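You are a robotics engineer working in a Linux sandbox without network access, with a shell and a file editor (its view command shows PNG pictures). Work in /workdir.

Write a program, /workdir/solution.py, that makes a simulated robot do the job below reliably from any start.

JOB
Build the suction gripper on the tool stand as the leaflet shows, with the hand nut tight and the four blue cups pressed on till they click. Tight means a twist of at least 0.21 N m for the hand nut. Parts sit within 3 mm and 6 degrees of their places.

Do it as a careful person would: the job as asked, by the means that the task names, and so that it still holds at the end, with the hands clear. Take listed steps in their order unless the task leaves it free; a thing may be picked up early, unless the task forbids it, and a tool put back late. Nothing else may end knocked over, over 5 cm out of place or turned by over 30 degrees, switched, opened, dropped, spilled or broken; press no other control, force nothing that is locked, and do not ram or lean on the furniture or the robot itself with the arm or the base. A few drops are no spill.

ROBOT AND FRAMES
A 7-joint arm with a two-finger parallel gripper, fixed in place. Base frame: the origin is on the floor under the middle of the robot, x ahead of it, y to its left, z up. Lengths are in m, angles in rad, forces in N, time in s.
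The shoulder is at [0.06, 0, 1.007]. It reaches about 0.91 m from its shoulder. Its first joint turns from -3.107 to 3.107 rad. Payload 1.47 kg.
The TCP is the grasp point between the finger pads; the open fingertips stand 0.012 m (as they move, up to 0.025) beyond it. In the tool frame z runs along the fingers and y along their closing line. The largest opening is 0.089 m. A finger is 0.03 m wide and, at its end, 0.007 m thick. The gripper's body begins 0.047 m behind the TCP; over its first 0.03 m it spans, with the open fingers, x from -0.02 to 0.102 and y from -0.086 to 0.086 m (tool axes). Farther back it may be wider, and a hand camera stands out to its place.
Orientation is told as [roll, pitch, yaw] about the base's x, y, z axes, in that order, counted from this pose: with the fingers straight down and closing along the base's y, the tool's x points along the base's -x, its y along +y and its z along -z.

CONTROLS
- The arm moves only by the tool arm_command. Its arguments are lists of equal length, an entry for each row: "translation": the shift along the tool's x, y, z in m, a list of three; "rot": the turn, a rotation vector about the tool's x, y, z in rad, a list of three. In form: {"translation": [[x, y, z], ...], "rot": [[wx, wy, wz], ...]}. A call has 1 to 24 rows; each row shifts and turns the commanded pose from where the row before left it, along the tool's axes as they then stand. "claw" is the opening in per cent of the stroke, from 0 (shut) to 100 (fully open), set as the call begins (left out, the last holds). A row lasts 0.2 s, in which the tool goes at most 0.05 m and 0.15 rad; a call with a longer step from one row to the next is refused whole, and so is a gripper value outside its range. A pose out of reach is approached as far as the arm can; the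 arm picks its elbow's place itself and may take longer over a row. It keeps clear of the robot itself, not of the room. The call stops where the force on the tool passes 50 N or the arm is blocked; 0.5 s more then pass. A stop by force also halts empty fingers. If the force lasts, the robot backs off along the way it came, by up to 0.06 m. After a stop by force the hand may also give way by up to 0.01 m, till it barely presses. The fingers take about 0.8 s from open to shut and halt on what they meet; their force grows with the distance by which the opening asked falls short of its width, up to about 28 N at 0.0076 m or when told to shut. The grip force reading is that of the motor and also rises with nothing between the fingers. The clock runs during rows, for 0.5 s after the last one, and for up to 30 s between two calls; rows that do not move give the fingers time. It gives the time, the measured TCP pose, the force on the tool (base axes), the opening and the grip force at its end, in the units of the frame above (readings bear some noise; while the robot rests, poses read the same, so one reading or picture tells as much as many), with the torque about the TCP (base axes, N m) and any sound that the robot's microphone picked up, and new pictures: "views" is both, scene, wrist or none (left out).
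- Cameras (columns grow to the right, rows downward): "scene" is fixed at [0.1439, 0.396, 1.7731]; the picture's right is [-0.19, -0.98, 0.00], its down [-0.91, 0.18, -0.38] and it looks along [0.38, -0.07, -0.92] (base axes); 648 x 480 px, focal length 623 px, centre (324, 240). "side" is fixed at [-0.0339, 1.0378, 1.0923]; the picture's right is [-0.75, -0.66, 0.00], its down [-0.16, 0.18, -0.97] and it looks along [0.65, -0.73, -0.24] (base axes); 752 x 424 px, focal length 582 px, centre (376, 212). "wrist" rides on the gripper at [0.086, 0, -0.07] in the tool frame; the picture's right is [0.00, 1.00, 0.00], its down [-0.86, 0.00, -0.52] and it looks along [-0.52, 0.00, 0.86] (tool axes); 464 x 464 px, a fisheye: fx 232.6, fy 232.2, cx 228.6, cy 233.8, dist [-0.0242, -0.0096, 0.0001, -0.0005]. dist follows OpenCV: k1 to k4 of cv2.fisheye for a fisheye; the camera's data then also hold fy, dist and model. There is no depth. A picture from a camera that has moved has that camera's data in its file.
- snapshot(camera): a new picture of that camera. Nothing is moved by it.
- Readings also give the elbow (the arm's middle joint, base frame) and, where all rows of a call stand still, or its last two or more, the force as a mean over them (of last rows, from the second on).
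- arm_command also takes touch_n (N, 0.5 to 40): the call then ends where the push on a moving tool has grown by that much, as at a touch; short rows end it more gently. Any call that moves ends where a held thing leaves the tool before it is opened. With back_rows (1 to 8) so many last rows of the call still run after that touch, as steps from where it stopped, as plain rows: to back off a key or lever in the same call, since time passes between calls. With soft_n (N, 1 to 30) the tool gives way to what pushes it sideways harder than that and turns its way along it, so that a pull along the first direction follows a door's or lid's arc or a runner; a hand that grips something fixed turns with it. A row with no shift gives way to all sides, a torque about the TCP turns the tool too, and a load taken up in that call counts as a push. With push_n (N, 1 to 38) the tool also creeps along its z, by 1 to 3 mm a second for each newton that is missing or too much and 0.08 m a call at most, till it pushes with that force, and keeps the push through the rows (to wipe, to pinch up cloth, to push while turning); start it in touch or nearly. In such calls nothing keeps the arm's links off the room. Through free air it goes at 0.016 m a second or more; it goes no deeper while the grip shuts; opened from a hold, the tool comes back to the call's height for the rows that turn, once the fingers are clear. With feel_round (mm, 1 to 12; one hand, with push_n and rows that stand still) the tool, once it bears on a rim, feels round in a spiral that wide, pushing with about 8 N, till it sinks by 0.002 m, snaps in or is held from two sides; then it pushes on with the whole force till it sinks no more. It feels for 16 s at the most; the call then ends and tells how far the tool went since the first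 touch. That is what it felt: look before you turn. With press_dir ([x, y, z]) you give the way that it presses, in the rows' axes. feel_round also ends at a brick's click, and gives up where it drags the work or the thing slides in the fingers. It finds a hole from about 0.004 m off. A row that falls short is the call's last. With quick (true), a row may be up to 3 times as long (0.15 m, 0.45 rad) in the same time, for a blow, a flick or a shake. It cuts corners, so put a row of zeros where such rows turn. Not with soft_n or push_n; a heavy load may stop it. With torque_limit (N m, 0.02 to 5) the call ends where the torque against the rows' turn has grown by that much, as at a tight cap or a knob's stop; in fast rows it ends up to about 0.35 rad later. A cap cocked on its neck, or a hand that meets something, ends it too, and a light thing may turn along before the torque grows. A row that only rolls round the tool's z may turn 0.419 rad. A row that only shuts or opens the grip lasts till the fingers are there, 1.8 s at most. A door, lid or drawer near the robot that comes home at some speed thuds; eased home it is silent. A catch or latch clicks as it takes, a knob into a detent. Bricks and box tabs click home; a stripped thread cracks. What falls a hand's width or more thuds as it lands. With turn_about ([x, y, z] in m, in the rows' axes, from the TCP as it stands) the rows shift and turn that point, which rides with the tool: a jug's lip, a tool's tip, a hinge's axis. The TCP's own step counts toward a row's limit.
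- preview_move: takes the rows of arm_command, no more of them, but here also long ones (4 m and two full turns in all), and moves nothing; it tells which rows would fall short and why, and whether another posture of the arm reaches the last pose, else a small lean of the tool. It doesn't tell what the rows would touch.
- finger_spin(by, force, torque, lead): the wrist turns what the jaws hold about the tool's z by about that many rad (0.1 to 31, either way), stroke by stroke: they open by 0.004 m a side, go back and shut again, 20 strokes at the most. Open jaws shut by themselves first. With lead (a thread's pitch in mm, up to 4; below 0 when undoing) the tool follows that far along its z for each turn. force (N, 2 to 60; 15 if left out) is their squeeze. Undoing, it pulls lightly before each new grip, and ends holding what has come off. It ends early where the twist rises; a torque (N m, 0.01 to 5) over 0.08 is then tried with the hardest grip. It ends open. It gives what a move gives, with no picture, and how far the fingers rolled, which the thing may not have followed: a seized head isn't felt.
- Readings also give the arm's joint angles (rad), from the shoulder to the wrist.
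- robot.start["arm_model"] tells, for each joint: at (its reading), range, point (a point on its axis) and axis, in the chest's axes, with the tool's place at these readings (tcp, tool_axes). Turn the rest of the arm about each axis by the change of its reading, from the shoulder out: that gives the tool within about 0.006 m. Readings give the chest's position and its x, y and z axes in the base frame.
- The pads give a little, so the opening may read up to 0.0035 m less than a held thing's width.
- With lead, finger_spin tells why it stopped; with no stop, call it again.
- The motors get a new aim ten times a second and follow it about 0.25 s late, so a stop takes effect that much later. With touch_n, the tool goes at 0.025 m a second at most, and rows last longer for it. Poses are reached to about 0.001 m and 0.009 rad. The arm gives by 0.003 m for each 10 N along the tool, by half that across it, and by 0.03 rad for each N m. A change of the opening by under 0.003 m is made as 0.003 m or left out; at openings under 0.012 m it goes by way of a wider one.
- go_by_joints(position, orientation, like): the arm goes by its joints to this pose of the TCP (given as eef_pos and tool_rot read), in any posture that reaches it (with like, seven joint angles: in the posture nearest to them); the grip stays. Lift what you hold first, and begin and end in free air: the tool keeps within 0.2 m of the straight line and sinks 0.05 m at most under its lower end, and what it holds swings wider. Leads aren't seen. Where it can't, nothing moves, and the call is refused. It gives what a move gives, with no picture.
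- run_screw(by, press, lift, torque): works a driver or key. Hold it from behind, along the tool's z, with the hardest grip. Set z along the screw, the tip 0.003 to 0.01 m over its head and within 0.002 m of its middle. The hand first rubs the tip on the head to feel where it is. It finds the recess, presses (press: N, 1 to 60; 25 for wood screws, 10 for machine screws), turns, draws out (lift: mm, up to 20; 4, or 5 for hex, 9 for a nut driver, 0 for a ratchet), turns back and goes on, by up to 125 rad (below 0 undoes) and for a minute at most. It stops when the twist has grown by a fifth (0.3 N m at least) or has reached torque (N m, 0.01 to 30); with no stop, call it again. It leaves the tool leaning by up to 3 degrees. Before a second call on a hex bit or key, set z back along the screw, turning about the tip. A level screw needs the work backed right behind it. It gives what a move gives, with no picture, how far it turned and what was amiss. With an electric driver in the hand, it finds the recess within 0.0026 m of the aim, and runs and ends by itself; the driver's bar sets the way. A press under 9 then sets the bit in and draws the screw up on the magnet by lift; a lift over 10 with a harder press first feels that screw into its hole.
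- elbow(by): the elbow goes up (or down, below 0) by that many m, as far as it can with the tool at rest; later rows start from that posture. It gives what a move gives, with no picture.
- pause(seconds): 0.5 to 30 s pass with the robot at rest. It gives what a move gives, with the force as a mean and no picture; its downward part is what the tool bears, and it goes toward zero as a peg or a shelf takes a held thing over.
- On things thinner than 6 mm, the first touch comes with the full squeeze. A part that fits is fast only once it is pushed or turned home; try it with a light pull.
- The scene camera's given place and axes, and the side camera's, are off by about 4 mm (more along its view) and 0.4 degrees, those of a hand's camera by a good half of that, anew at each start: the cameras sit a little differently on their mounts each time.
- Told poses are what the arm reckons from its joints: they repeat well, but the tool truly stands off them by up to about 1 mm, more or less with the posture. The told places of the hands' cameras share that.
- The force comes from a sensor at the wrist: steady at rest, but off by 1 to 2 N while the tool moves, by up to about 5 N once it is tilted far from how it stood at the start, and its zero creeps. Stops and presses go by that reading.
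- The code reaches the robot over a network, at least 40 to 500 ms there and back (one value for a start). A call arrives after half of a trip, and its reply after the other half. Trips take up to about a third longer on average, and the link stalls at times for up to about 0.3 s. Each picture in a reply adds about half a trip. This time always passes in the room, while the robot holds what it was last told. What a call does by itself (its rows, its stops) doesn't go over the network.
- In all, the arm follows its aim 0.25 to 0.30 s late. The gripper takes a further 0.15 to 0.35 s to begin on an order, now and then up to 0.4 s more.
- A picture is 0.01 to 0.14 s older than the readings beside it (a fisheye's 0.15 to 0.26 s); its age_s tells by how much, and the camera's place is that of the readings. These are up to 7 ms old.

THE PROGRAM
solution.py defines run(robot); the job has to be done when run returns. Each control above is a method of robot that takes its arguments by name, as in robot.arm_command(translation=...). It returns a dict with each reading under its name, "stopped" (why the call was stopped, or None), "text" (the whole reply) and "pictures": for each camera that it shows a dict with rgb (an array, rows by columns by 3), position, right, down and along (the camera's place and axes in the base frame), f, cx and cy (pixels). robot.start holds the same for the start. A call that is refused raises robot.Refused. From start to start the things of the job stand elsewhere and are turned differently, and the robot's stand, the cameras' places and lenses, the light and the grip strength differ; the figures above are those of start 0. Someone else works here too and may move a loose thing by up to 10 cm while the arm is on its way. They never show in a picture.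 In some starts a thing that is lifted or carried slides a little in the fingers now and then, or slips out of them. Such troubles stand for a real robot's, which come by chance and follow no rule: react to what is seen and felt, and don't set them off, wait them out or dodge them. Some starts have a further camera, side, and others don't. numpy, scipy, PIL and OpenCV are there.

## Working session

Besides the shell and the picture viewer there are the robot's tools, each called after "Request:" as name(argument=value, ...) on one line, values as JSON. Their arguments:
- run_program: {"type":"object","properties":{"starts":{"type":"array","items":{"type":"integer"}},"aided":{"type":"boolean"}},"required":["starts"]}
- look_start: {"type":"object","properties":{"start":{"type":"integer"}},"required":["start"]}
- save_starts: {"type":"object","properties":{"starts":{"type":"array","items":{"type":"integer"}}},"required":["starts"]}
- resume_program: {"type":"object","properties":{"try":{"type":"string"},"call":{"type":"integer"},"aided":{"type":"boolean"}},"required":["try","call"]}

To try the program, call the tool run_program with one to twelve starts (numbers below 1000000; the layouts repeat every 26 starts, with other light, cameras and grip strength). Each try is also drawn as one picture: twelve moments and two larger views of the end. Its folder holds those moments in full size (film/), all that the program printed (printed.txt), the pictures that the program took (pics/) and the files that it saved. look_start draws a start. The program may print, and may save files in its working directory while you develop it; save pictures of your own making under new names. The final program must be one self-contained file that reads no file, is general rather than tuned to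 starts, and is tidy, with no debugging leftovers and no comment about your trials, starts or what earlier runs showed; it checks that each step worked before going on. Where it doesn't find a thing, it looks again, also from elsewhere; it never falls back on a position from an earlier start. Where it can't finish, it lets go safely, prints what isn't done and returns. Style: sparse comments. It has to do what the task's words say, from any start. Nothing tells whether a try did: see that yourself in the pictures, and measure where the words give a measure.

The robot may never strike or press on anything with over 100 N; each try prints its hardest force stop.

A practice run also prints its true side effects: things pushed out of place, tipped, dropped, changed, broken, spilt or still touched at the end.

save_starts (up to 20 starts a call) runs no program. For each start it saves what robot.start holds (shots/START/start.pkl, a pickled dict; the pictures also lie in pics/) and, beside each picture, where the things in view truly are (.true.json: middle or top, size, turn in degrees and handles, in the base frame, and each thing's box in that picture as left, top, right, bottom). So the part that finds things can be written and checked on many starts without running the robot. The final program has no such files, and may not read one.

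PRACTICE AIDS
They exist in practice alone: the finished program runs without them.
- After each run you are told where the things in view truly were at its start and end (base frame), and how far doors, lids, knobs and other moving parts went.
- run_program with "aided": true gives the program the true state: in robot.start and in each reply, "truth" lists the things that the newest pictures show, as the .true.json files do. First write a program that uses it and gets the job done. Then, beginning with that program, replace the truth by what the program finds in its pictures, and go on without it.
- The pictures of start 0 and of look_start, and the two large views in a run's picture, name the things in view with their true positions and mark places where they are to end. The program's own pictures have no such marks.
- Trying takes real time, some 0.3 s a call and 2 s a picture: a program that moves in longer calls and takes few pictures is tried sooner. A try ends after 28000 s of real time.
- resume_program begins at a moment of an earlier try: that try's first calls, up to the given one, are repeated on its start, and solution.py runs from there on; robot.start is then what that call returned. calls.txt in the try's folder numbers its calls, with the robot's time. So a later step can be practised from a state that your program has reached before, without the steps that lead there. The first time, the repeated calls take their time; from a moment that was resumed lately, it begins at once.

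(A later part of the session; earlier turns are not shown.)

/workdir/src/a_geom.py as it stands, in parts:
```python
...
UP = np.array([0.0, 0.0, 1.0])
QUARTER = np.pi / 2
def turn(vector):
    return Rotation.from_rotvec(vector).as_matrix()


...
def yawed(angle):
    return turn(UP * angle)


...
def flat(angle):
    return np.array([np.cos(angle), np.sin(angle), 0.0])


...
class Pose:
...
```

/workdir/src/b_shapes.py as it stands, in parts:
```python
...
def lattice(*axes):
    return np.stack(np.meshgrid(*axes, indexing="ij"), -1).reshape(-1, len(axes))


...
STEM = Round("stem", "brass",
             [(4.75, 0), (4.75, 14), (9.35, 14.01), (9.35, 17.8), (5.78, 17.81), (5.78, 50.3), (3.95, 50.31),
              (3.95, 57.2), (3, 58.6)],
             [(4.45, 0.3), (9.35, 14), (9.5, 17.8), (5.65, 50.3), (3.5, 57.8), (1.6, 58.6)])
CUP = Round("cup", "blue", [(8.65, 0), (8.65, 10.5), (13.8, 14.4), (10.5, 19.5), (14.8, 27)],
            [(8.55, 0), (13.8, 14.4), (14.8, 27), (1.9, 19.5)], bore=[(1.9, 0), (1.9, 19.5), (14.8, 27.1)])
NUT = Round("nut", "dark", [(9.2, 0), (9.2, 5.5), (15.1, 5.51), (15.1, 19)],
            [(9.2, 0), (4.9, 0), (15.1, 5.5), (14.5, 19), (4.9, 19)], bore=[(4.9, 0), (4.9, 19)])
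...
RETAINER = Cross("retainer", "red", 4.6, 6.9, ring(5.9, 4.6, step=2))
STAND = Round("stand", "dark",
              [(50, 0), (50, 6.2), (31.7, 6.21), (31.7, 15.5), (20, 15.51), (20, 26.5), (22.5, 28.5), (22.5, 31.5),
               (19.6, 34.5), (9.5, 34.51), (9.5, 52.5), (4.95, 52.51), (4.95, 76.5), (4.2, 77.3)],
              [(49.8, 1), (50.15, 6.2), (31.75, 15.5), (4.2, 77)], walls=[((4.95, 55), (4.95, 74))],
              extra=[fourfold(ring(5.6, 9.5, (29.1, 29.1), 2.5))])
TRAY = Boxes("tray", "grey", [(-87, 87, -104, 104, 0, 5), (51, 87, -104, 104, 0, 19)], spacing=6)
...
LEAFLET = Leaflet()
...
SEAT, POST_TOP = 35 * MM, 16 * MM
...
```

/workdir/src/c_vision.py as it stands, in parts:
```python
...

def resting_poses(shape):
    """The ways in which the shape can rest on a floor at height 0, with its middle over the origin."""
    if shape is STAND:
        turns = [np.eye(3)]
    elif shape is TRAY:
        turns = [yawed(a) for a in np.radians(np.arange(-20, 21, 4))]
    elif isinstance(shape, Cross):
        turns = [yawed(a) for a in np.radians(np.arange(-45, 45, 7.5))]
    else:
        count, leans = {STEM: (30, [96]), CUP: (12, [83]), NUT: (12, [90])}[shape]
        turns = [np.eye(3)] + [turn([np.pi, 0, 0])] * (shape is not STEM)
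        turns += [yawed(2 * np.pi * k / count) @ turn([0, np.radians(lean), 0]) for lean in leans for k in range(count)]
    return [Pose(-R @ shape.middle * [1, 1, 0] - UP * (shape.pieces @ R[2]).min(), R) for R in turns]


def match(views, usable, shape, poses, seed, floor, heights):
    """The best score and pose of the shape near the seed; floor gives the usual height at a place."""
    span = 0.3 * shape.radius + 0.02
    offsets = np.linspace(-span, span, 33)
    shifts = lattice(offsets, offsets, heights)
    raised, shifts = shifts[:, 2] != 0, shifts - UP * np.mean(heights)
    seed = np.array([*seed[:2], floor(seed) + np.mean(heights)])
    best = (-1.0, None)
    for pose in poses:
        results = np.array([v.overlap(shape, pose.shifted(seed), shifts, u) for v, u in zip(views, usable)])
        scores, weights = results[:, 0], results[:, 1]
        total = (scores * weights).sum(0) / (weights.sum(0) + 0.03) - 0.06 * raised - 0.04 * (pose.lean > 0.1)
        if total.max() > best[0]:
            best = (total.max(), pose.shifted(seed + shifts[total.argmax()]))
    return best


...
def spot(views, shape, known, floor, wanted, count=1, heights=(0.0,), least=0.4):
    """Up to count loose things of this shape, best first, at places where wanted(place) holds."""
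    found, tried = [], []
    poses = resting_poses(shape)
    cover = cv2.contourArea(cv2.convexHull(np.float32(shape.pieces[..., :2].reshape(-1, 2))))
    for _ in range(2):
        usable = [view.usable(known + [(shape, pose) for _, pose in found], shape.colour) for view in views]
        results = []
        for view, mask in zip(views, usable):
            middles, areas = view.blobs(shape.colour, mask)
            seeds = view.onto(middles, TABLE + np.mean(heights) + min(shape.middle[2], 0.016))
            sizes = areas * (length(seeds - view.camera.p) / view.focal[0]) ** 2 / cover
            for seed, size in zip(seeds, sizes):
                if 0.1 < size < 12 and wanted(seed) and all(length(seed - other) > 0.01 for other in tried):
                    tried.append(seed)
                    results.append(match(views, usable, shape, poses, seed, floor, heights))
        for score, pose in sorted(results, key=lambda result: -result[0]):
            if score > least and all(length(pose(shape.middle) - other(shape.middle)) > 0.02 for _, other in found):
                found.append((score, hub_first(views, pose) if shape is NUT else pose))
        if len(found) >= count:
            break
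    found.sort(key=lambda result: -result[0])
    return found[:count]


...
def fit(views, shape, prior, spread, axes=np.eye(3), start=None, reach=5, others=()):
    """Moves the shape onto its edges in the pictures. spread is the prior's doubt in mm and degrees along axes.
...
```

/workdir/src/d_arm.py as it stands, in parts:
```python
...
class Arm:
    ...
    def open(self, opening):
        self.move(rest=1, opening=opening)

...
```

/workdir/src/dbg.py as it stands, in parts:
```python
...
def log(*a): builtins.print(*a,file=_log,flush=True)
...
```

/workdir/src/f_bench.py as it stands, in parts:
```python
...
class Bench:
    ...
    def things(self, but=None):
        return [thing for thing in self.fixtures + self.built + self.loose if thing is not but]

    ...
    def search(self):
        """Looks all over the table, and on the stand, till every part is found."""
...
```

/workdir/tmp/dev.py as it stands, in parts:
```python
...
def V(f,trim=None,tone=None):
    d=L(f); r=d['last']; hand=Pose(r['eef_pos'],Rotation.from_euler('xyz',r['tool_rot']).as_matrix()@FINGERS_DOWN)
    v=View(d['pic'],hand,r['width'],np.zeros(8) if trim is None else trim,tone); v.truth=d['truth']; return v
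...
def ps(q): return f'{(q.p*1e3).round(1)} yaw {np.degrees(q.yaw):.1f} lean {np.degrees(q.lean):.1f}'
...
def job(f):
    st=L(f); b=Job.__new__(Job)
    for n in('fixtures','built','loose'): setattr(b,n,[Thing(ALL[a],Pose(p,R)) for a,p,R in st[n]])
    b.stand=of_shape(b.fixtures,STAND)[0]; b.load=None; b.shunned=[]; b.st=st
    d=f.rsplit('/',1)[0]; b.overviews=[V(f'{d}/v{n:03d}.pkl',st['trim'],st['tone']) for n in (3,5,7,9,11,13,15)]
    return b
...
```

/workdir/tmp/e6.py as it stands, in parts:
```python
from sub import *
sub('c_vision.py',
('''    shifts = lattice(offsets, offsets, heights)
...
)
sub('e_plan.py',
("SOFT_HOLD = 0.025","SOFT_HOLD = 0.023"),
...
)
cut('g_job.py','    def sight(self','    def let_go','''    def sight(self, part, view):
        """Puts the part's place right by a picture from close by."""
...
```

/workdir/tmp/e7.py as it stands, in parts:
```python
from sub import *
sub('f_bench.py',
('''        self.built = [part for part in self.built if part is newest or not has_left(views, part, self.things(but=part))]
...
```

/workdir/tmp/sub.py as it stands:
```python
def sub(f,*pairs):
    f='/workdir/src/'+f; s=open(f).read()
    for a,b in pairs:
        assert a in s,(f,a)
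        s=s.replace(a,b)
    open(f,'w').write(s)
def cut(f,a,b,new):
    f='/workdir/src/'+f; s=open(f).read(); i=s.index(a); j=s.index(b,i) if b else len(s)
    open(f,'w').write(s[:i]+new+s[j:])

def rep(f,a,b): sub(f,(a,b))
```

```bash
cd /workdir && sed -n '/^\[344\] mount/,/^\[409\] mount/p' runs/033_start305/log.txt | cut -c1-230 | grep -v "^  \.[0-9]* arm n2 \|plan \|pau n0" | head -70
```

```text
[344] mount  t=655.2
  .345 arm n24  p[591.  200.3 125.8] F[-0.2, -0.3, -0.8] T-0.01 w30.8 g23 j0.6  
  held@348 nut [590.8 200.2  78.6] y-136.5 a[-0.   0.1] d[ 0.   0.  10.3] | err [-0.2  0.3 -0.9] tilt 1
  fit@348 line_up group [-0.1  0.1  0. ] y-0.0 a[0. 0.] d[-0.   0.2  0. ] s0.64 
  .349 arm n1 claw=0 p[590.7 200.1 117.4] F[-0.4, -0.3, -1.1] T0.0 w30.8 g23 j0.6  
  +350 arm n14 touch_n=3 p[589.9 199.5 111.2] F[-0.4, -0.8, -0.6] T0.0 w30.8 g22 j0.6  STOP stopped in row 6: the force on the tool changed by as much as was asked; the commanded pose now lies on the row's line, as far along as th
  +352 arm n5 push_n=5 p[590.  199.6 111.2] F[-5.5, -2.6, 4.3] T-0.01 w30.8 g23 j0.6  
  +353 arm n5 push_n=8 feel_round=4 p[589.4 199.3 110.9] F[-0.5, -0.6, -0.2] T-0.02 w30.8 g23 j0.6 {'the tool went since the first touch': [-0.0006, -0.0003, -0.0003]} STOP stopped in row 5: it sank and bears again, or is held fro
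  held@360 nut [590.8 199.9  78.6] y-136.5 a[-0.1  0.1] d[ 0.  -0.1  0.2] | err [-0.2 -0.1 -0.9] tilt 1
  fit@360 line_up group [-0.2  0.2  0. ] y-0.0 a[0. 0.] d[-0.1  0.3  0. ] s0.65 
  .361 arm n1 claw=0 p[590.8 199.7 117.4] F[-0.5, -0.6, -0.9] T0.01 w30.8 g23 j0.6  
  +362 arm n14 touch_n=3 p[589.9 199.6 111.2] F[-0.7, -0.5, -0.8] T0.02 w30.8 g23 j0.6  STOP stopped in row 7: the force on the tool changed by as much as was asked; the commanded pose now lies on the row's line, as far along as t
  +364 arm n5 push_n=5 p[589.9 199.7 111.2] F[-2.9, -1.8, 4.4] T0.01 w30.8 g23 j0.6  
  +365 arm n5 push_n=8 feel_round=4 p[589.5 199.5 111. ] F[0.1, -0.7, -0.6] T-0.02 w30.8 g23 j0.6 {'the tool went since the first touch': [-0.0004, -0.0002, -0.0002]} STOP stopped in row 5: it sank and bears again, or is held from
  held@371 nut [590.5 200.6  79.4] y-136.6 a[-0.1  0.2] d[ 0.  -0.2 -0.2] | err [-0.5 -0.4 -0.1] tilt 1
  fit@371 line_up group [-0.2  0.2  0. ] y-0.0 a[0. 0.] d[-0.1  0.2  0. ] s0.66 
  .372 arm n1 claw=0 p[590.5 200.5 117.7] F[-0.6, -0.7, -1.2] T0.0 w30.8 g23 j0.6  
  +373 arm n14 touch_n=3 p[590.1 199.8 111.2] F[-0.5, -0.8, -0.3] T0.01 w30.8 g23 j0.6  STOP stopped in row 7: the force on the tool changed by as much as was asked; the commanded pose now lies on the row's line, as far along as t
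  +375 arm n5 push_n=5 p[590.1 199.8 111.2] F[-4.0, -3.2, 3.7] T0.02 w30.8 g23 j0.6  
  +376 arm n5 push_n=8 feel_round=4 p[589.4 199.6 110.8] F[-0.2, -1.1, -0.4] T-0.02 w30.8 g23 j0.6 {'the tool went since the first touch': [-0.0006, -0.0003, -0.0003]} STOP stopped in row 5: it sank and bears again, or is held fro
  .379 arm n1 claw=0 p[589.4 199.8 117. ] F[-0.4, -0.5, -1.0] T0.0 w30.8 g22 j0.6  
HITCH the nut does not go on
[379] recover t=722.9
  .380 arm n5  p[589.5 199.5 165.6] F[-0.5, -0.8, -1.0] T0.0 w30.8 g23 j0.6  
[380] set_down  t=724.8
  .381 arm n21  p[438.6 294.   58. ] F[-0.6, -0.7, -1.0] T0.0 w30.8 g22 j0.6  
  held@382 nut [438.6 294.6  20.5] y-142.0 a[-0.  -0.2] d[-0.  -0.4 -1.1] | err [0.6 0.5 0. ] tilt 1
  +383 arm n8 touch_n=4 p[439.  293.9  38. ] F[-0.4, -0.4, -0.3] T0.01 w30.8 g23 j0.6  STOP stopped in row 8: the force on the tool changed by as much as was asked; the commanded pose now lies on the row's line, as far along as th
  +385 arm n13 touch_n=2.5 p[439.1 294.   38. ] F[-0.6, -0.6, -0.2] T0.01 w30.8 g23 j0.6  STOP stopped in row 3: the force on the tool changed by as much as was asked; the commanded pose now lies on the row's line, as far along as
  .387 arm n1 claw=48.5 p[438.5 293.4  38.1] F[-0.6, -0.5, -0.5] T0.0 w43.2 g0 j0.6  
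  .388 arm n3  p[438.7 293.9  78.2] F[-0.2, -0.2, -0.6] T0.0 w43.2 g0 j0.6  
  .389 arm n11  p[430.9 254.  275.3] F[-0.9, -0.8, -0.9] T0.02 w43.2 g0 j0.5  
  .390 go_ n0  p[430.9 254.  275.1] F[-0.8, -0.8, -0.8] T0.02 w43.2 g0 j0.5  
[390] inspect t=745.3
  .391 arm n6 claw=33.8 p[471.3 245.6 175.5] F[-0.9, -0.9, -0.6] T0.05 w30.4 g0 j0.9  
  .393 arm n8 claw=33.8 p[530.9  86.4 176.6] F[-0.7, -0.7, -0.6] T0.04 w30.4 g0 j0.3  
  fit@394 follow group [0.2 0.2 0. ] y-0.0 a[ 0. -0.] d[0.2 0.2 0. ] s0.78 
  fit@394 follow group [-0.5  1.3  0. ] y-0.1 a[ 0. -0.] d[-0.  0.  0.] s0.76 
[394] step t=750.6
[394] examine nut [439.3 294.3   9.8] y-142.0 a[ 0.  -0.2] t=750.6
  .395 arm n7 claw=33.8 p[435.6 183.8 121.6] F[-0.6, -0.5, -1.0] T0.01 w30.4 g0 j0.4  
  .397 arm n8 claw=33.8 p[331.5 318.  121.5] F[-0.3, -1.0, -0.7] T0.04 w30.4 g0 j1.0  
  fit@398 best_fit nut [439.  294.    1.1] y-142.1 a[-0.9 -0.5] d[-0.5 -0.3 -8.7] s0.85 | err [ 0.8 -0.1  1.6] tilt 0
  fit@398 best_fit nut [438.8 293.9   0. ] y-142.1 a[ 0. -0.] d[0. 0. 0.] s0.87 | err [ 0.8 -0.1  0.5] tilt 0
[398] grasp  t=758.4
  .399 arm n8 claw=48.5 p[438.7 294.4  95.7] F[-0.1, -0.8, -0.6] T0.01 w43.2 g0 j0.9  
  fit@400 sight nut [438.6 293.7   0. ] y-142.1 a[-0. -0.] d[-0.2 -0.2 -0. ] s0.90 | err [ 0.6 -0.3  0.5] tilt 0
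  +403 arm n9 touch_n=6 p[438.4 293.9  29.7] F[-0.2, -0.8, -0.8] T0.01 w43.2 g0 j0.8  
  fit@405 sight nut [438.8 293.4   0. ] y-142.1 a[-0. -0.] d[ 0.2 -0.4  0. ] s0.10 | err [ 0.8 -0.6  0.5] tilt 0
  .406 arm n1 claw=0 p[438.4 294.2  27.7] F[-0.3, -0.7, -0.2] T0.01 w30.8 g23 j0.8  
  held@407 nut None
  .408 arm n4  p[439.3 294.5  43.4] F[-0.1, -0.9, -1.0] T0.0 w30.8 g23 j0.8  
[409] mount  t=776.7
```

```bash
cd /workdir && python3 - <<'E'
import re,glob,numpy as np,collections
n=collections.Counter()
for f in sorted(glob.glob('runs/028*/log.txt')+glob.glob('runs/03[23]*/log.txt')):
    first=False
    for l in open(f):
        if '] grasp' in l: first=True
        if 'held@' in l:
            name=l.split()[1]
            if 'None' in l: n[name,'none',first]+=1; first=False; continue
            m=re.search(r'\] d\[(.*?)\] \| err \[(.*?)\] tilt (\d+)',l)
            if not m: continue
            d=np.array(m.group(1).split(),float); e=np.array(m.group(2).split(),float)
            n[name,'ok',first]+=1
            if (first and np.linalg.norm(d)>2.2) or np.linalg.norm(e)>2.5: print(f[5:17],first,l.strip()[:150])
            first=False
print(sorted(n.items()))
E
```

```text
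028_start277 True held@155 stem [728.9 134.1  14.1] y57.8 a[-31.4 -47.2] d[ 2.3  0.1 -1.9] | err [ 0.8 -0.   2.1] tilt 96
028_start277 True held@461 cup [408.5  42.1  31.2] y-27.5 a[ 0.3 -0.4] d[ 2.1  0.4 -2.2] | err [-0.4 -0.   3.7] tilt 179
028_start277 False held@466 cup [453.9 305.   49.9] y27.2 a[-45.7 -34.3] d[ 0.8  0.1 -0.9] | err [4.1 2.9 2. ] tilt 96
028_start277 True held@489 cup [447.3 308.7  21.8] y90.4 a[-48.3 -30.9] d[ 6.3  0.6 -5.6] | err [-1.1 -1.6  7.8] tilt 85
028_start277 False held@493 cup [446.1 298.4  31.5] y-142.6 a[-5.4 -3.3] d[-0.   0.  -0.1] | err [6.8 4.6 3. ] tilt 2
028_start277 True held@563 cup [429.6 289.3  15.2] y-154.3 a[53.1 21. ] d[ 2.7  0.8 -1.6] | err [2.2 0.2 2.4] tilt 86
028_start277 False held@567 cup [403.6 278.9  44.8] y117.2 a[ 25.1 -51.2] d[ 0.8 -0.6  0. ] | err [ 1.5 -3.2  3. ] tilt 85
028_start277 True held@586 cup [401.1 280.5  17.5] y-65.1 a[ 26.1 -50.9] d[ 3.4 -0.6 -1.7] | err [ 0.3 -1.5  4.4] tilt 85
028_start277 False held@590 cup [441.9 296.2  29. ] y-142.1 a[ 0.7 -0.7] d[0.3 0.6 0.5] | err [4.  3.1 1.5] tilt 1
028_start278 True held@95 stem [418.8 222.4   4.2] y-148.4 a[-0. -0.] d[ 0.  -0.  -4.1] | err [-1.2 -0.6  3.5] tilt 0
028_start278 True held@391 cup [670.7 -94.5  -2. ] y171.1 a[-0. -0.] d[0.  0.  2.3] | err [-1.3 -0.5 -2.5] tilt 0
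028_start279 False held@152 stem [440.9 295.8  30.3] y-142.3 a[-0.3 -0.4] d[0.1 0.5 0.2] | err [2.7 1.6 1.6] tilt 0
028_start283 False held@143 stem [541.6 400.   69.3] y-140.3 a[-0.2  0.3] d[ 0.   0.1 -4.3] | err [-0.5  0.1  3.6] tilt 0
028_start283 True held@496 cup [348.3 340.9  17.1] y156.9 a[-51.8  24.1] d[ 3.2 -0.6 -1.8] | err [0.1 0.6 3.9] tilt 85
028_start283 False held@500 cup [360.2 379.   30.6] y-128.1 a[1.  1.2] d[-0.3  0.6 -0.4] | err [2.4 3.3 1.1] tilt 3
028_start286 True held@366 cup [520.2 287.3   5.5] y-125.2 a[0. 0.] d[ 2.3  0.  -4.8] | err [-0.8 -0.7  5. ] tilt 0
028_start286 False held@372 cup [591.  399.2 115.6] y-142.8 a[0.4 0. ] d[-0.5  0.2  0.9] | err [-0.9 -0.8  4.1] tilt 0
028_start286 True held@434 cup [397.1 263.4  -2.6] y-142.2 a[-0.   0.1] d[-0.  -0.1  3. ] | err [-1.9 -0.6 -3.1] tilt 1
028_start287 True held@35 cup [537.5  67.    5.9] y-149.1 a[-0.   0.1] d[ 2.3  0.1 -4.7] | err [ 0.5 -1.   5.4] tilt 1
028_start287 False held@39 cup [424.2 248.8  35.8] y-145.7 a[0.1 0.1] d[-0.1  0.   0.1] | err [ 1.3 -0.2  5.3] tilt 1
028_start288 False held@132 stem [589.8 300.   52.1] y-138.9 a[-0.1 -0.5] d[0.  0.3 0.4] | err [-2.2 -1.3 -1.6] tilt 0
028_start288 False held@141 stem [590.  300.1  52.5] y-138.9 a[ 0.2 -0.4] d[0.  0.1 0.3] | err [-1.9 -1.1 -1.2] tilt 0
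028_start288 True held@198 stem [473.  265.1   8.9] y-147.5 a[ 0. -0.] d[ 0.9 -0.1 -8.8] | err [-2.  -0.9  8.2] tilt 0
028_start288 False held@420 cup [689.6 299.1 115.3] y-154.5 a[0.2 0.3] d[ 0.5 -0.2 -5. ] | err [0.6 0.2 2.8] tilt 4
028_start289 True held@280 cup [517.3 238.9  -1.1] y-152.5 a[-0.   0.2] d[-0.   0.4  1.3] | err [-0.7 -2.  -1.6] tilt 1
028_start289 False held@285 cup [541.5  99.4 109.6] y-168.2 a[ 0.3 -0.2] d[-0.  -0.   0.5] | err [-0.5 -1.7 -1.9] tilt 0
028_start290 True held@123 stem [390.8 226.1   4.2] y-145.8 a[-0.2  0.2] d[-0.  -0.1 -4.2] | err [-0.2  0.2  4.5] tilt 0
028_start290 True held@332 cup [507.8 268.8   5.6] y-137.7 a[-0.1  0.1] d[ 2.2 -0.1 -4.6] | err [ 0.8 -0.2  5.1] tilt 2
028_start290 False held@338 cup [541.  300.7 115.3] y-147.9 a[ 0.4 -0.3] d[-0.4 -0.1  0.7] | err [ 0.1 -0.4  3.8] tilt 3
028_start290 False held@386 cup [590.3 350.5 100. ] y-146.5 a[ 0.1 -0.1] d[-0.  -0.1  9.5] | err [ -2.6  -1.5 -12.5] tilt 10
028_start290 False held@394 cup [590.8 350.5 110.1] y-146.6 a[0.2 0. ] d[ 0.  -0.  -0.7] | err [ -1.2  -0.5 -12.4] tilt 3
028_start290 True held@497 cup [625.1 -98.6  36.1] y-9.9 a[-2.2  0.4] d[ 5.7 -0.1 -5.6] | err [-2.4  0.5  8.6] tilt 180
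028_start290 False held@501 cup [ 587.  -129.2   48.7] y-12.6 a[-55.6  13.9] d[ 1.6 -0.1 -0.4] | err [ 9.9 -1.9  3.7] tilt 96
028_start290 True held@526 cup [ 585.4 -121.1   10.7] y-17.1 a[-54.4  16.8] d[-0.7 -0.4  4.8] | err [ 2.5 -0.1 -4.8] tilt 85
028_start290 False held@530 cup [ 523.3 -112.8   26. ] y166.6 a[-8.9  2. ] d[-0.2  0.1 -0.2] | err [-3.8  1.6 -2.7] tilt 2
028_start291 False held@74 stem [591.  399.6  68.1] y-143.1 a[-0.2  0. ] d[ 0.   0.1 -2. ] | err [-0.1  0.7  2.4] tilt 0
028_start291 True held@132 stem [606.1 141.9   3.8] y-177.0 a[-0.2  0. ] d[-0.   0.6  1.2] | err [-2.  -0.  -1.9] tilt 0
028_start291 False held@138 stem [540.9 349.9  67.9] y-132.3 a[ 0.3 -0.2] d[ 0.3 -0.1 -3.6] | err [-0.9 -1.2  2.2] tilt 1
028_start291 True held@424 cup [709.6  71.   32.9] y-5.1 a[-1.  -0.1] d[ 3.7 -0.1 -3.1] | err [-0.6 -0.   5.4] tilt 179
028_start291 False held@429 cup [595.8 -64.5  47.9] y3.2 a[-56.7   7.6] d[0.5 0.6 0.5] | err [ 5.4 -0.7  2.2] tilt 96
028_start291 True held@451 cup [592.  -63.7  21.4] y173.1 a[-57.    6.3] d[ 6.3  0.6 -5. ] | err [-1.4 -0.2  7.5] tilt 85
028_start292 False held@78 cup [344.1 281.6  29.9] y-135.2 a[-0.1 -0.3] d[-0.   0.   0.3] | err [-2.  -1.4 -5.6] tilt 3
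028_start292 False held@132 stem [641.6 301.3  69.8] y-152.6 a[-0.2 -0.1] d[ 0.   0.  -4.4] | err [-0.5 -0.8  4.1] tilt 0
028_start292 True held@252 stem [ 698.9 -111.6   11.2] y170.0 a[0. 0.] d[ -0.    0.1 -11.1] | err [-1.1 -0.6 10.5] tilt 0
028_start292 True held@509 cup [446.6 -18.4  14.8] y116.8 a[ 24.3 -51.6] d[ 2.4  0.1 -2. ] | err [ 1.3 -0.6  2.1] tilt 85
028_start292 False held@513 cup [491.3 -93.8  44.9] y62.2 a[-25.  -51.1] d[ 0.1  0.6 -0.1] | err [ 0.4 -0.9  2.5] tilt 84
028_start292 True held@536 cup [490.8 -93.   16.6] y-117.3 a[-26.  -50.9] d[ 3.2  0.1 -1.8] | err [ 0.7 -1.   3.3] tilt 86
028_start292 False held@540 cup [ 529.9 -115.3   31.7] y166.6 a[-2.3  1.1] d[-0.5 -0.4 -0.7] | err [ 4.4 -1.1  1.2] tilt 1
028_start293 True held@101 stem [632.2 402.6   3.9] y-179.3 a[-0.  0.] d[ 0.4 -0.  -3.7] | err [-0.8 -0.4  3.2] tilt 0
028_start293 False held@174 stem [589.9 299.4  53.6] y-150.5 a[ 0.4 -0.3] d[ 0.   0.  12.3] | err [ -0.9  -0.7 -11.1] tilt 0
028_start293 True held@200 stem [696.7 167.9  13.5] y1.2 a[56.4 -0.3] d[-0.5  0.1 -2.5] | err [ 1.5 -0.3  0.4] tilt 96
028_start293 True held@423 cup [758.5 364.9   6.7] y-152.8 a[ 0.2 -0.2] d[ 2.8 -0.1 -5.9] | err [ 0.5 -0.2  6.2] tilt 1
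032_start278 False held@160 stem [591.  350.4  68.8] y-146.5 a[ 0.3 -0.1] d[ 0.  -0.1 -4.4] | err [ 0.1 -0.6  4.1] tilt 0
032_start294 True held@379 cup [470.1 200.6  13.8] y-109.7 a[19.4 51.1] d[ 3.2 -0.  -4.5] | err [0.7 2.7 4.9] tilt 70
032_start294 False held@384 cup [376.5 418.2  41.6] y129.2 a[ 33.  -42.5] d[-2.3 -0.   0.8] | err [0.3 0.2 3.2] tilt 70
032_start294 True held@521 cup [371.8 416.6  13.2] y-60.8 a[ 26.4 -47.9] d[ 4.4  0.3 -2.5] | err [0.1 1.3 4.1] tilt 72
032_start294 False held@525 cup [361.6 380.   32.3] y-128.3 a[-1.9 -1.9] d[-1.  -0.1 -1.8] | err [3.1 3.5 0.8] tilt 1
032_start295 True held@142 stem [693.5 404.7   2.4] y-147.5 a[0.1 0.1] d[ 0.6 -0.1 -2.3] | err [-0.4 -0.3  1.7] tilt 0
032_start297 False held@61 cup [ 525.9 -113.7   28.9] y166.3 a[ 0.2 -0.1] d[-0.  -0.2  1.8] | err [-1.1  0.3 -2.6] tilt 1
032_start297 True held@180 stem [540.8 119.8   8. ] y-166.1 a[-0.2 -0.1] d[ 0.  -0.1 -0.4] | err [0.7 0.7 2.3] tilt 0
032_start297 False held@188 stem [642.  299.4  65.7] y-152.8 a[ 0.1 -0.1] d[ 0.   0.  -0.3] | err [1.  1.4 3. ] tilt 0
032_start297 False held@193 stem [640.9 299.6  47. ] y-152.8 a[ 0.1 -0.1] d[ 0.   0.  -3.8] | err [0.9 0.6 6.3] tilt 0
032_start298 False held@146 stem [540.9 302.2  56.9] y-136.4 a[0.  0.3] d[ 0.3 -0.1 -3.1] | err [-1.1 -0.6  2.2] tilt 0
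032_start298 False held@184 stem [592.1 351.1  69. ] y-146.6 a[-0.1 -0.3] d[ 0.  -0.  -4.1] | err [-1.  -1.1  3.3] tilt 0
032_start298 False held@188 stem [592.3 350.2  56.2] y-146.6 a[-0.2 -0.2] d[ 0.  -0.1  0.9] | err [-1.8 -0.9  2.5] tilt 0
032_start298 False held@192 stem [592.4 350.   55.9] y-146.6 a[-0.2 -0.2] d[-0.  -0.1  0.7] | err [-1.7 -1.1  2.2] tilt 0
032_start298 False held@198 stem [593.8 350.6  57.8] y-146.6 a[-0.2 -0.2] d[ 0.  -0.1  0.1] | err [-1.3 -0.5  3.1] tilt 0
032_start298 False held@268 stem [640.2 298.3  57.2] y-152.8 a[-0.3  0. ] d[ 0.  -0.1 -3.2] | err [-1.  -0.7  4.5] tilt 0
032_start298 True held@438 cup [590.8 151.1   4.1] y92.7 a[ 0. -0.] d[ 0.  -0.1  1.6] | err [ 0.8  2.1 -1.4] tilt 2
032_start298 False held@444 cup [539.7 303.4 109.2] y-147.9 a[-0.2 -0.1] d[ 0.1 -0.3 -0.5] | err [-2.3 -0.6 -1.3] tilt 2
032_start298 False held@508 cup [373.1 367.2  45.9] y123.9 a[ 33.2 -46.4] d[ 0.4  0.3 -1.5] | err [ 1.  -1.7  2.2] tilt 86
032_start298 True held@533 cup [373.1 368.9  17.7] y-56.0 a[ 33.6 -46.3] d[ 3.2  0.2 -2.1] | err [1.  0.  4.5] tilt 86
032_start298 False held@537 cup [383.2 360.9  31.6] y-131.9 a[1.2 0.5] d[-0.5 -0.5 -0.6] | err [3.5 4.  1.1] tilt 2
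032_start299 True held@302 cup [494.9  16.7  -5.4] y170.8 a[0.1 0.3] d[-2.5  0.1  5.2] | err [-1.1 -0.3 -5.9] tilt 0
032_start299 False held@307 cup [590.9 -50.2 106.5] y174.5 a[0.1 0.1] d[ 0.5  0.  -1. ] | err [-1.  -0.2 -5. ] tilt 0
032_start300 True held@142 stem [785.1 211.4   3.2] y-163.8 a[ 0.  -0.2] d[ 0.9  0.1 -2.9] | err [-0.9 -0.7  2.5] tilt 1
032_start300 False held@152 stem [590.2 250.3  56.4] y-143.1 a[-0.   0.2] d[ 1.1  0.  -3.7] | err [-0.8 -1.6  2.7] tilt 0
032_start300 False held@375 cup [590.3 251.2 109.2] y-154.9 a[0.3 0. ] d[ 0.  -0.3  1.5] | err [-1.6 -1.8 -2.3] tilt 1
032_start300 False held@445 cup [642.3 300.5 109.4] y-152.9 a[-0.1  0.1] d[ 0.  -0.1  1.2] | err [-0.7 -1.5 -2.1] tilt 1
032_start301 True held@462 cup [714.    5.7  34.4] y0.1 a[-2.2 -1.1] d[ 4.  -0.  -2.9] | err [-0.5 -0.6  5.9] tilt 179
032_start301 False held@466 cup [ 581.9 -127.6   47.7] y-24.3 a[-55.8  13. ] d[-0.1  0.1  0.4] | err [ 4.8 -1.5  2.1] tilt 96
032_start301 True held@486 cup [ 583.5 -130.8   12.4] y166.5 a[-52.7  12.6] d[ 2.4  0.4 -0.8] | err [ 0.1 -0.8  3.8] tilt 73
032_start301 False held@490 cup [ 528.6 -114.8   29.5] y166.1 a[ 1.3 -0.2] d[-0.1  0.  -0.2] | err [ 3.9 -0.9  1. ] tilt 0
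032_start302 True held@87 stem [661.9 236.1   4.2] y-112.3 a[ 0.1 -0. ] d[-0.   0.  -4.1] | err [-0.1 -1.9  4.5] tilt 0
032_start302 True held@203 stem [ 737.1 -119.9    4.2] y170.0 a[0.  0.2] d[-0.   0.2 -4.1] | err [-1.8  0.2  4.5] tilt 0
032_start302 True held@285 nut [612.1 -79.3   3.1] y-176.5 a[-0.1  0.1] d[-1.1  0.4  1.5] | err [-0.9 -0.3 -2.4] tilt 0
032_start302 True held@447 cup [407.  159.1  -2.2] y-155.6 a[ 0.1 -0.1] d[-0.  -0.   2.6] | err [-2.  -0.9 -2.7] tilt 1
032_start303 False held@170 stem [541. 201.  56.] y-145.8 a[ 0.1 -0.3] d[-1.6  0.   8.3] | err [-0.9 -0.2 -8.7] tilt 0
033_start304 True held@69 stem [679.7 292.4   3.9] y-177.8 a[-0.   0.1] d[ 0.  -0.  -3.9] | err [-1.3 -0.5  3.2] tilt 0
033_start304 True held@167 stem [713.2  -4.7   4.2] y179.8 a[0.  0.2] d[-0.   0.1 -4.2] | err [-0.8 -0.6  3.5] tilt 0
033_start304 True held@313 cup [476.4 303.7  -1.6] y-144.1 a[ 0.1 -0. ] d[-0.2 -0.6  2.2] | err [ 0.4 -1.3 -2.1] tilt 1
033_start304 False held@363 cup [592.2 350.   99.2] y-146.8 a[ 0.  -0.3] d[-0.  -0.  10.2] | err [  0.2  -1.1 -11.3] tilt 0
033_start305 False held@195 stem [641.3 200.   58.5] y-160.8 a[ 0.3 -0.1] d[-0.  -0.  -4.1] | err [-0.6 -0.1  4.8] tilt 0
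033_start305 True held@229 stem [384.   83.6   3.9] y-165.2 a[ 0.2 -0.1] d[ 0.   0.  -3.8] | err [-0.9 -0.4  3.2] tilt 0
033_start305 False held@239 stem [540.3 200.9  57. ] y-157.3 a[ 0.2 -0.1] d[-0.   0.1 -3.9] | err [-1.6 -0.2  3.3] tilt 0
033_start305 False held@281 stem [591.  250.8  57.4] y-155.0 a[-0.  0.] d[ 0.   0.  -2.9] | err [-1.  -0.2  3.7] tilt 0
033_start305 False held@287 stem [590.7 249.6  43.9] y-155.0 a[-0.  0.] d[ 0.   0.  -0.2] | err [-1.3 -0.4  3.2] tilt 0
033_start306 True held@260 retainer [669.6 521.8  17.9] y0.5 a[-13.3 -12.1] d[  8.9  -1.3 -15.7] | err [-0.9  0.3  0.1] tilt 18 yaw -87.0
033_start306 True held@358 nut [734.5 394.5  -1.9] y-149.7 a[ 0.  -0.1] d[-0.9 -0.1  1.8] | err [-1.5 -0.5 -2.4] tilt 0
033_start307 False held@141 stem [640.4  99.8  69.3] y-170.3 a[-0.2 -0.3] d[ 0.  -0.1 -4.2] | err [-0.7 -1.3  3.6] tilt 1
033_start307 True held@202 stem [681.5 -65.8   2.6] y-174.5 a[ 0.1 -0.1] d[ 0.7 -0.1 -2.5] | err [-1.4 -0.8  1.9] tilt 0
033_start307 False held@217 stem [541.1  99.7  56.6] y-145.5 a[0.5 0. ] d[ 0.9 -0.  -3.1] | err [-0.6 -0.3  2.9] tilt 1
033_start307 False held@234 stem [540.3 100.6  56. ] y-145.6 a[0.3 0.1] d[-0.1 -0.1  0.3] | err [-0.5 -0.3  3.2] tilt 1
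033_start307 True held@417 cup [513.4 142.4   3.3] y140.0 a[0.2 0.2] d[ 1.2 -0.2 -2.5] | err [-0.5  1.4  2.8] tilt 1
033_start307 False held@481 cup [591.3 150.3 110.1] y-164.1 a[0.2 0. ] d[-0.1 -0.2 -0.7] | err [-0.7 -0.7 -2.4] tilt 0
033_start307 True held@549 cup [ 702.2 -252.2   -1.2] y158.7 a[ 0.  -0.1] d[-0.   0.1  2.2] | err [-0.8 -1.3 -1.7] tilt 1
033_start308 False held@426 cup [537.  296.9  38.5] y107.0 a[ 16.8 -52.3] d[ 1.2 -0.1 -0.4] | err [ 0.  -2.4  2.3] tilt 74
033_start308 True held@448 cup [534.1 301.8  14.6] y-73.2 a[ 15.9 -51. ] d[ 2.3 -0.7 -3.5] | err [-1.2 -0.2  6.5] tilt 72
033_start308 False held@452 cup [474.7 249.2  33.8] y-149.0 a[5.  1.7] d[-0.9  0.4 -1.5] | err [4.8 3.6 2.2] tilt 3
033_start309 True held@90 stem [698.4 352.4   3.7] y-151.3 a[ 0.1 -0.1] d[ 0.8  0.  -3.8] | err [-0.6 -0.6  3. ] tilt 0
033_start309 False held@126 stem [591.2 350.2  68.5] y-146.8 a[-0.1  0.1] d[-0.   0.  -4.1] | err [-0.8 -0.8  4.8] tilt 0
033_start309 True held@179 stem [495.2  26.5   4.1] y-176.8 a[-0.  0.] d[ 0.4  0.  -4. ] | err [-0.8  0.5  3.4] tilt 0
033_start309 True held@447 cup [525.6  78.9  -1.9] y-90.1 a[-0.4  0. ] d[-0.8 -0.1  2.4] | err [-0.5 -0.1 -2.4] tilt 1
033_start310 False held@159 stem [590.7 148.3  69. ] y-164.4 a[-0.1 -0. ] d[ 0.  -0.1 -3.3] | err [-1.3 -0.7  3.3] tilt 0
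033_start310 True held@187 stem [759.2 -18.6   4.4] y178.3 a[-0.1 -0.1] d[ 0.4 -0.1 -4.1] | err [-0.8 -0.7  3.7] tilt 0
033_start310 False held@193 stem [589.8 247.9  69.2] y136.4 a[-0.1  0.1] d[ 0.  -0.1 -0.3] | err [-0.2 -0.   4.5] tilt 0
033_start310 False held@196 stem [590.5 248.4  49.2] y136.5 a[-0.2 -0.2] d[ 0.1 -0.2 -0.7] | err [-0.6 -0.7  4.5] tilt 0
033_start313 True held@35 cup [536.3  66.4   5.5] y-149.1 a[-0.1  0.2] d[ 2.2  0.  -4.6] | err [-0.7 -0.5  5. ] tilt 1
033_start313 True held@328 retainer [674.9 258.5  17.4] y-3.4 a[-11.9 -12.2] d[  6.7  -0.4 -16. ] | err [-0.6  0.   0.6] tilt 18 yaw -91.0
033_start314 True held@97 stem [589.  242.8   3.8] y-155.5 a[-0.1  0.1] d[-0.   0.1 -3.8] | err [-1.  -0.1  3.1] tilt 0
033_start314 False held@102 stem [641.8 250.1  68.9] y-156.8 a[-0.1  0. ] d[-0.   0.1 -0.4] | err [-1.2  0.2  4.2] tilt 0
033_start314 True held@188 stem [474.7 263.8   4. ] y-147.6 a[ 0. -0.] d[ 0.4  0.2 -3.7] | err [-1.3 -1.2  3.3] tilt 0
033_start314 False held@386 cup [590.7 298.8 108.6] y-150.5 a[0.1 0. ] d[-0.6 -0.1  2.7] | err [-1.3 -1.1 -2.9] tilt 1
033_start315 True held@96 stem [673.7  47.1   4.5] y-175.2 a[-0.   0.2] d[-0.  -0.  -4.3] | err [-0.3  0.2  3.8] tilt 0
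033_start315 False held@101 stem [591.3  50.1  69.1] y-174.7 a[0.  0.1] d[-0.  -0.1 -0.2] | err [-0.7  0.1  4.4] tilt 0
033_start315 True held@127 stem [733.5  60.4   4.3] y-140.4 a[ 0. -0.] d[ 0.  -0.1 -4.5] | err [-0.5 -0.6  3.6] tilt 0
033_start315 False held@132 stem [641.6 100.   69.2] y-170.2 a[0. 0.] d[0.  0.1 0. ] | err [-0.4  0.   4.5] tilt 0
033_start315 True held@155 stem [437.6 -78.9   4.1] y168.2 a[-0.  -0.1] d[ 0. -0. -4.] | err [-1.4  0.   3.4] tilt 0
033_start315 False held@161 stem [591.3 149.8  68.8] y-164.4 a[0.2 0. ] d[-0.   0.1  0.3] | err [-1.6 -0.2  3.1] tilt 0
033_start315 False held@164 stem [591.6 150.6  58.4] y-164.4 a[0.2 0. ] d[0.  0.  0.7] | err [-1.3 -0.4  2.7] tilt 0
033_start315 False held@168 stem [591.7 150.6  58.3] y-164.4 a[ 0.2 -0. ] d[-0.   0.   0.6] | err [-1.2 -0.4  2.6] tilt 0
033_start315 False held@172 stem [591.9 150.1  58.7] y-164.4 a[0.2 0. ] d[-0.   0.1  0.3] | err [-1.  -0.9  3. ] tilt 0
033_start315 False held@177 stem [590.4 150.8  56.5] y-164.4 a[ 0.1 -0. ] d[ 0.  -0.1  0.3] | err [-1.6 -0.2  3.8] tilt 0
[(('cup', 'none', True), 9), (('cup', 'ok', False), 178), (('cup', 'ok', True), 169), (('manifold', 'ok', False), 121), (('manifold', 'ok', True), 39), (('nut', 'none', True), 5), (('nut', 'ok', False), 47), (('nut', 'ok', True), 40), (('retainer', 'ok', False), 87), (('retainer', 'ok', True), 39), (('stem', 'none', False), 1), (('stem', 'none', True), 2), (('stem', 'ok', False), 286), (('stem', 'ok', True), 164)]
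```

```bash
cd /workdir/tmp && python3 - <<'E'
from sub import *
c='c_vision.py'; g='g_job.py'; f='f_bench.py'; e='e_plan.py'
cut(c,"def resting_poses","def match(",'''def on_floor(shape, turns):
    """The shape's poses on a floor at height 0, with its middle over the origin."""
    return [Pose(-R @ shape.middle * [1, 1, 0] - UP * (shape.pieces @ R[2]).min(), R) for R in turns]


def resting_poses(shape):
    if shape is STAND:
        turns = [np.eye(3)]
    elif shape is TRAY:
        turns = [yawed(a) for a in np.radians(np.arange(-20, 21, 4))]
    elif isinstance(shape, Cross):
        turns = [yawed(a) for a in np.radians(np.arange(-45, 45, 7.5))]
    else:
        count, leans = {STEM: (30, [96]), CUP: (12, [83]), NUT: (12, [90])}[shape]
        turns = [np.eye(3)] + [turn([np.pi, 0, 0])] * (shape is not STEM)
        turns += [yawed(2 * np.pi * k / count) @ turn([0, np.radians(lean), 0]) for lean in leans for k in range(count)]
    return on_floor(shape, turns)


def propped_poses(shape, yaw):
    """Poses of a cross, turned by about that yaw, that leans on something."""
    ways = lattice(np.arange(8) * QUARTER / 2, [0.17, 0.33, 0.55], yaw + np.array([-0.1, 0, 0.1]))
    return on_floor(shape, [turn(flat(toward) * lean) @ yawed(spin) for toward, lean, spin in ways])


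''')
rep(c,"""                    results.append(match(views, usable, shape, poses, seed, floor, heights))
""","""                    score, pose = match(views, usable, shape, poses, seed, floor, heights)
                    results.append((score, pose))
                    if isinstance(shape, Cross) and 0.25 < score < 0.7:
                        propped = propped_poses(shape, pose.yaw)
                        results.append(match(views, usable, shape, propped, pose.p, floor, heights))
""")
E
cat > t40.py <<'E'
from dev import *
def test(d,state,calls,heights=(0.0,)):
    b=job(f'{d}/{state}'); vs=[V(f'{d}/v{n:03d}.pkl',b.st['trim'],b.st['tone']) for n in calls]
    t=[t for t in vs[-1].truth if 'retainer' in t['name']][0]
    known=[x for x in b.things() if x.shape is not RETAINER]
    t0=time.time(); r=spot(vs,RETAINER,known,b.floor,b.in_the_open,1,heights,least=0.2)
    for s,p in r:
        q,sh=fit(vs,RETAINER,p,[4,4,3,6,6,6],reach=6,others=[k for k in known if k.shape is not LEAFLET])
        print(calls,f'{time.time()-t0:.1f}s {s:.2f}',ps(p),'->',ps(q),f'{sh:.2f} err',(q(RETAINER.middle)-t['centre'])*1e3,t['tilt'])
d='../runs/033_start313'
test(d,'s294.pkl',(292,294),(0.0,POST_TOP)); test(d,'s294.pkl',(296,298)); test(d,'s294.pkl',(316,318))
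for lv in (0.025,0.05,0.075): test(d,'s294.pkl',(363,365),lv+np.arange(0,0.025,0.005))
E
ls ../runs/033_start313/s*.pkl | tr '\n' ' ' | sed 's#../runs/033_start313/##g'; python3 t40.py; ../ov.sh 033_start306
```

```text
s021.pkl s043.pkl s080.pkl s117.pkl s136.pkl s176.pkl s229.pkl s270.pkl s286.pkl s306.pkl s343.pkl s357.pkl s419.pkl s482.pkl s545.pkl == 033_start306 END 607 calls 1511 s
[1]overview [40]m [70]m [99]m [152]m [208]m [239]m !the part left the fingers | [241]recover [262]m [349]move_aside:nut !the part left the fingers | [363]recover [389]m [430]tighten [463]m [505]m [543]m [584]m Traceback (most recent call last):
  File "/workdir/tmp/t40.py", line 11, in <module>
    test(d,'s294.pkl',(292,294),(0.0,POST_TOP)); test(d,'s294.pkl',(296,298)); test(d,'s294.pkl',(316,318))
    ~~~~^^^^^^^^^^^^^^^^^^^^^^^^^^^^^^^^^^^^^^^
  File "/workdir/tmp/t40.py", line 3, in test
    b=job(f'{d}/{state}'); vs=[V(f'{d}/v{n:03d}.pkl',b.st['trim'],b.st['tone']) for n in calls]
  File "/workdir/tmp/dev.py", line 32, in job
    st=L(f); b=Job.__new__(Job)
  File "/workdir/tmp/dev.py", line 6, in L
    def L(f): return pickle.load(open(f,'rb'))
                                 ~~~~^^^^^^^^
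FileNotFoundError: [Errno 2] No such file or directory: '../runs/033_start313/s294.pkl'
```

```bash
cd /workdir/tmp && sed -i "s/s294/s286/g" t40.py && python3 t40.py; sed -n '/^\[241\] recover/,/^\[349\]/p' ../runs/033_start306/log.txt | grep -v "^  \.\|pau n0\|follow" | cut -c1-150 | head -44
```

```text
(292, 294) 1.1s 0.62 [676.1 259.3 757.2] yaw -1.6 lean 18.9 -> [676.6 258.  754.8] yaw 1.1 lean 16.0 0.89 err [ 1.183  0.512 -1.953] 18
(296, 298) 1.9s 0.62 [674.7 258.1 757.2] yaw -1.6 lean 18.9 -> [675.6 258.  757. ] yaw 0.8 lean 18.1 0.89 err [0.086 0.435 0.161] 18
(316, 318) 1.9s 0.65 [675.7 258.5 757.5] yaw -3.4 lean 18.9 -> [675.3 258.4 757.6] yaw -3.0 lean 18.2 0.89 err [-0.18  -0.106  0.754] 18
(363, 365) 2.2s 0.42 [591.7 100.8 812.6] yaw 2.1 lean 31.5 -> [589.5 100.3 816.1] yaw 4.9 lean 19.8 0.78 err [-0.091 -0.259  0.298] 20
(363, 365) 2.3s 0.51 [589.4  99.8 817.5] yaw 3.4 lean 18.9 -> [589.5 100.3 816.3] yaw 4.9 lean 20.0 0.78 err [-0.129 -0.245  0.416] 20
(363, 365) 2.3s 0.48 [589.7 102.3 815. ] yaw 7.5 lean 0.0 -> [589.5 100.3 816.2] yaw 4.9 lean 19.7 0.78 err [-0.116 -0.266  0.36 ] 20
[241] recover t=363.2
[243] inspect t=366.0
  spot retainer ['0.49 [676.5 524.2   0. ] y0.0 a[0. 0.]']
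[247] step t=371.0
[247] examine retainer [676.5 524.2   0. ] y0.0 a[0. 0.] t=371.0
  fit@251 best_fit nut [735.8 395.4  -0.3] y1.0 a[ 0.6 -2. ] d[ 0.1  0.3 -0.3] s0.88 | err [-0.1  1.   0.2] tilt 0
  fit@251 best_fit nut [735.9 394.8  -0. ] y1.0 a[ 0. -0.] d[-0.  -0.2 -0. ] s0.86 | err [-0.1  0.8  0.5] tilt 0
  fit@251 best_fit retainer [674.7 522.3   0.2] y1.2 a[-2.6 -3. ] d[-1.9 -2.   0.2] s0.26 | err [  3.6   9.2 -16.5] tilt 18 yaw -89.0
  fit@251 best_fit retainer [674.6 522.   -0. ] y1.5 a[-0. -0.] d[ 0.  -0.1 -0. ] s0.25 | err [  3.6   9.  -16.7] tilt 18 yaw -89.0
  plan retainer 0.0s cost 1.63 swivel -0.72 tilt 0.45 -> [589.5 351.5  59. ] swivel -0.59 lean 0.00
[251] grasp  t=377.4
  fit@253 sight retainer [671.3 521.1  -0. ] y-0.2 a[-0. -0.] d[-3.4 -1.   0. ] s0.29 | err [  0.3   8.1 -16.7] tilt 18 yaw -89.0
  +255 arm n9 touch_n=6 p[621.6 521.6  33. ] F[-1.6, 0.0, 1.4] T-0.05 w38.0 g0 j-0.4  
  fit@258 sight retainer [668.5 517.7  -0. ] y0.3 a[-0. -0.] d[-2.8 -3.3 -0. ] s0.28 | err [ -2.5   3.7 -16.7] tilt 18 yaw -91.0
  held@260 retainer [669.6 521.8  17.9] y0.5 a[-13.3 -12.1] d[  8.9  -1.3 -15.7] | err [-0.9  0.3  0.1] tilt 18 yaw -87.0
[262] mount  t=392.5
  held@265 retainer [591.2 352.5 123.7] y0.1 a[ -9.7 -10.3] d[-0.7  0.5  3.2] | err [-1.2  1.1 -0.1] tilt 14 yaw -88.0
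  fit@265 line_up group [ 0.5 -0.4  0. ] y-0.0 a[0. 0.] d[ 0.5 -0.4 -0. ] s0.27 
  +267 arm n23 touch_n=3 p[542.1 352.2 125.4] F[-1.6, 0.4, -0.8] T-0.05 w26.4 g28 j-0.7  STOP stopped in row 12: the force on the tool changed by as m
  held@269 retainer [591.4 352.6 113.4] y-0.2 a[-13.3 -10.3] d[-0.5  0.2  0. ] | err [-1.1  0.2  0.6] tilt 17 yaw -88.0
  +272 arm n23 touch_n=3 p[540.9 352.8 118.1] F[-1.8, 0.2, -0.5] T-0.05 w26.4 g28 j-0.7  STOP stopped in row 10: the force on the tool changed by as m
  held@274 retainer [590.4 353.3 105.6] y-0.2 a[-13.  -10.3] d[-0.4  0.1  0.7] | err [-1.1  0.8 -0.2] tilt 17 yaw -88.0
  +277 arm n23 touch_n=3 p[542.3 352.6 117.9] F[-2.0, 0.5, -0.7] T-0.06 w26.4 g28 j-0.7  STOP stopped in row 5: the force on the tool changed by as mu
  held@279 retainer [592.1 353.  105.2] y-0.3 a[-12.6 -10.3] d[-0.4  0.2  0.8] | err [-0.4  0.6  0.4] tilt 16 yaw -88.0
  +282 arm n23 touch_n=3 p[541.9 353.6 117.7] F[-1.8, 0.4, -0.7] T-0.06 w26.4 g28 j-0.7  STOP stopped in row 5: the force on the tool changed by as mu
  held@284 retainer [591.6 353.8 104.1] y-0.4 a[-11.8 -10. ] d[-0.9  0.3  1.7] | err [-0.9  0.4  0.4] tilt 16 yaw -88.0
  +287 arm n21 touch_n=3 p[541.  352.8 117.3] F[-1.8, 0.0, -0.5] T-0.03 w26.4 g28 j-0.7  STOP stopped in row 5: the force on the tool changed by as mu
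  held@289 retainer [590.9 353.3 103.3] y-0.4 a[-11.5 -10.1] d[ 0.  -0.3  0.5] | err [-0.5  0.9  0.6] tilt 15 yaw -88.0
  +293 arm n21 touch_n=3 p[542.1 350.7 117.2] F[-1.9, 0.4, -0.4] T-0.05 w26.4 g28 j-0.7  STOP stopped in row 5: the force on the tool changed by as mu
  held@295 retainer [591.7 351.3 102.8] y-0.4 a[-10.9  -9.8] d[-0.5 -0.3  0.7] | err [-0.7  0.9  0. ] tilt 15 yaw -89.0
  +299 arm n20 touch_n=3 p[542.1 353.5 117.2] F[-1.9, 0.2, -0.5] T-0.04 w26.4 g28 j-0.7  STOP stopped in row 5: the force on the tool changed by as mu
  held@301 retainer [592.4 354.  102.6] y-0.5 a[-10.2  -9.8] d[-0.  -0.3  1.2] | err [-1.   0.6 -0.2] tilt 14 yaw -89.0
  +305 arm n20 touch_n=3 p[540.  353.4 116.6] F[-2.0, 0.1, -0.3] T-0.03 w26.4 g28 j-0.7  STOP stopped in row 5: the force on the tool changed by as mu
  held@307 retainer [590.1 353.7 102. ] y-0.4 a[-10.1  -9.7] d[-0.1 -0.2  1. ] | err [-0.3  0.3  0.3] tilt 14 yaw -89.0
  +311 arm n20 touch_n=3 p[541.  351.8 116.4] F[-1.7, 0.4, -0.5] T-0.06 w26.4 g28 j-0.7  STOP stopped in row 4: the force on the tool changed by as mu
  held@313 retainer [590.5 352.  101.5] y-0.4 a[-10.1  -9.6] d[-0.8  0.1  1. ] | err [-0.9  0.6 -0.3] tilt 14 yaw -89.0
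  +316 arm n20 touch_n=3 p[542.4 351.5 116.9] F[-1.9, 0.4, -0.3] T-0.06 w26.4 g28 j-0.7  STOP stopped in row 4: the force on the tool changed by as mu
  held@318 retainer [592.6 351.7 101.8] y-0.5 a[-10.   -9.5] d[ 0.6 -0.1  0.4] | err [-0.8  0.3  0.1] tilt 14 yaw -89.0
  +321 arm n20 touch_n=3 p[544.1 352.2 117.4] F[-1.7, 0.4, -0.7] T-0.05 w26.4 g28 j-0.7  STOP stopped in row 4: the force on the tool changed by as mu
  held@323 retainer [593.9 352.4 102.4] y-0.5 a[-10.   -9.4] d[ 0.3 -0.1  0.3] | err [-0.5  0.  -0.4] tilt 14 yaw -89.0
  +329 arm n20 touch_n=3 p[541.9 354.3 116.8] F[-1.7, 0.3, -0.5] T-0.07 w26.4 g28 j-0.7  STOP stopped in row 5: the force on the tool changed by as mu
  held@331 retainer [591.7 354.6 101.5] y-0.5 a[-9.3 -9.2] d[ 0.1 -0.1  0.6] | err [-0.7  0.2 -0.2] tilt 13 yaw -89.0
  +336 arm n20 touch_n=3 p[540.5 351.8  93.9] F[-1.9, 0.4, -0.6] T-0.08 w26.4 g29 j-0.7  STOP stopped in row 19: the force on the tool changed by as m
  held@338 retainer [590.4 351.7  78.8] y-0.5 a[-9.7 -9.1] d[0.4 0.1 0.4] | err [-1.   0.3  0.1] tilt 13 yaw -89.0
```

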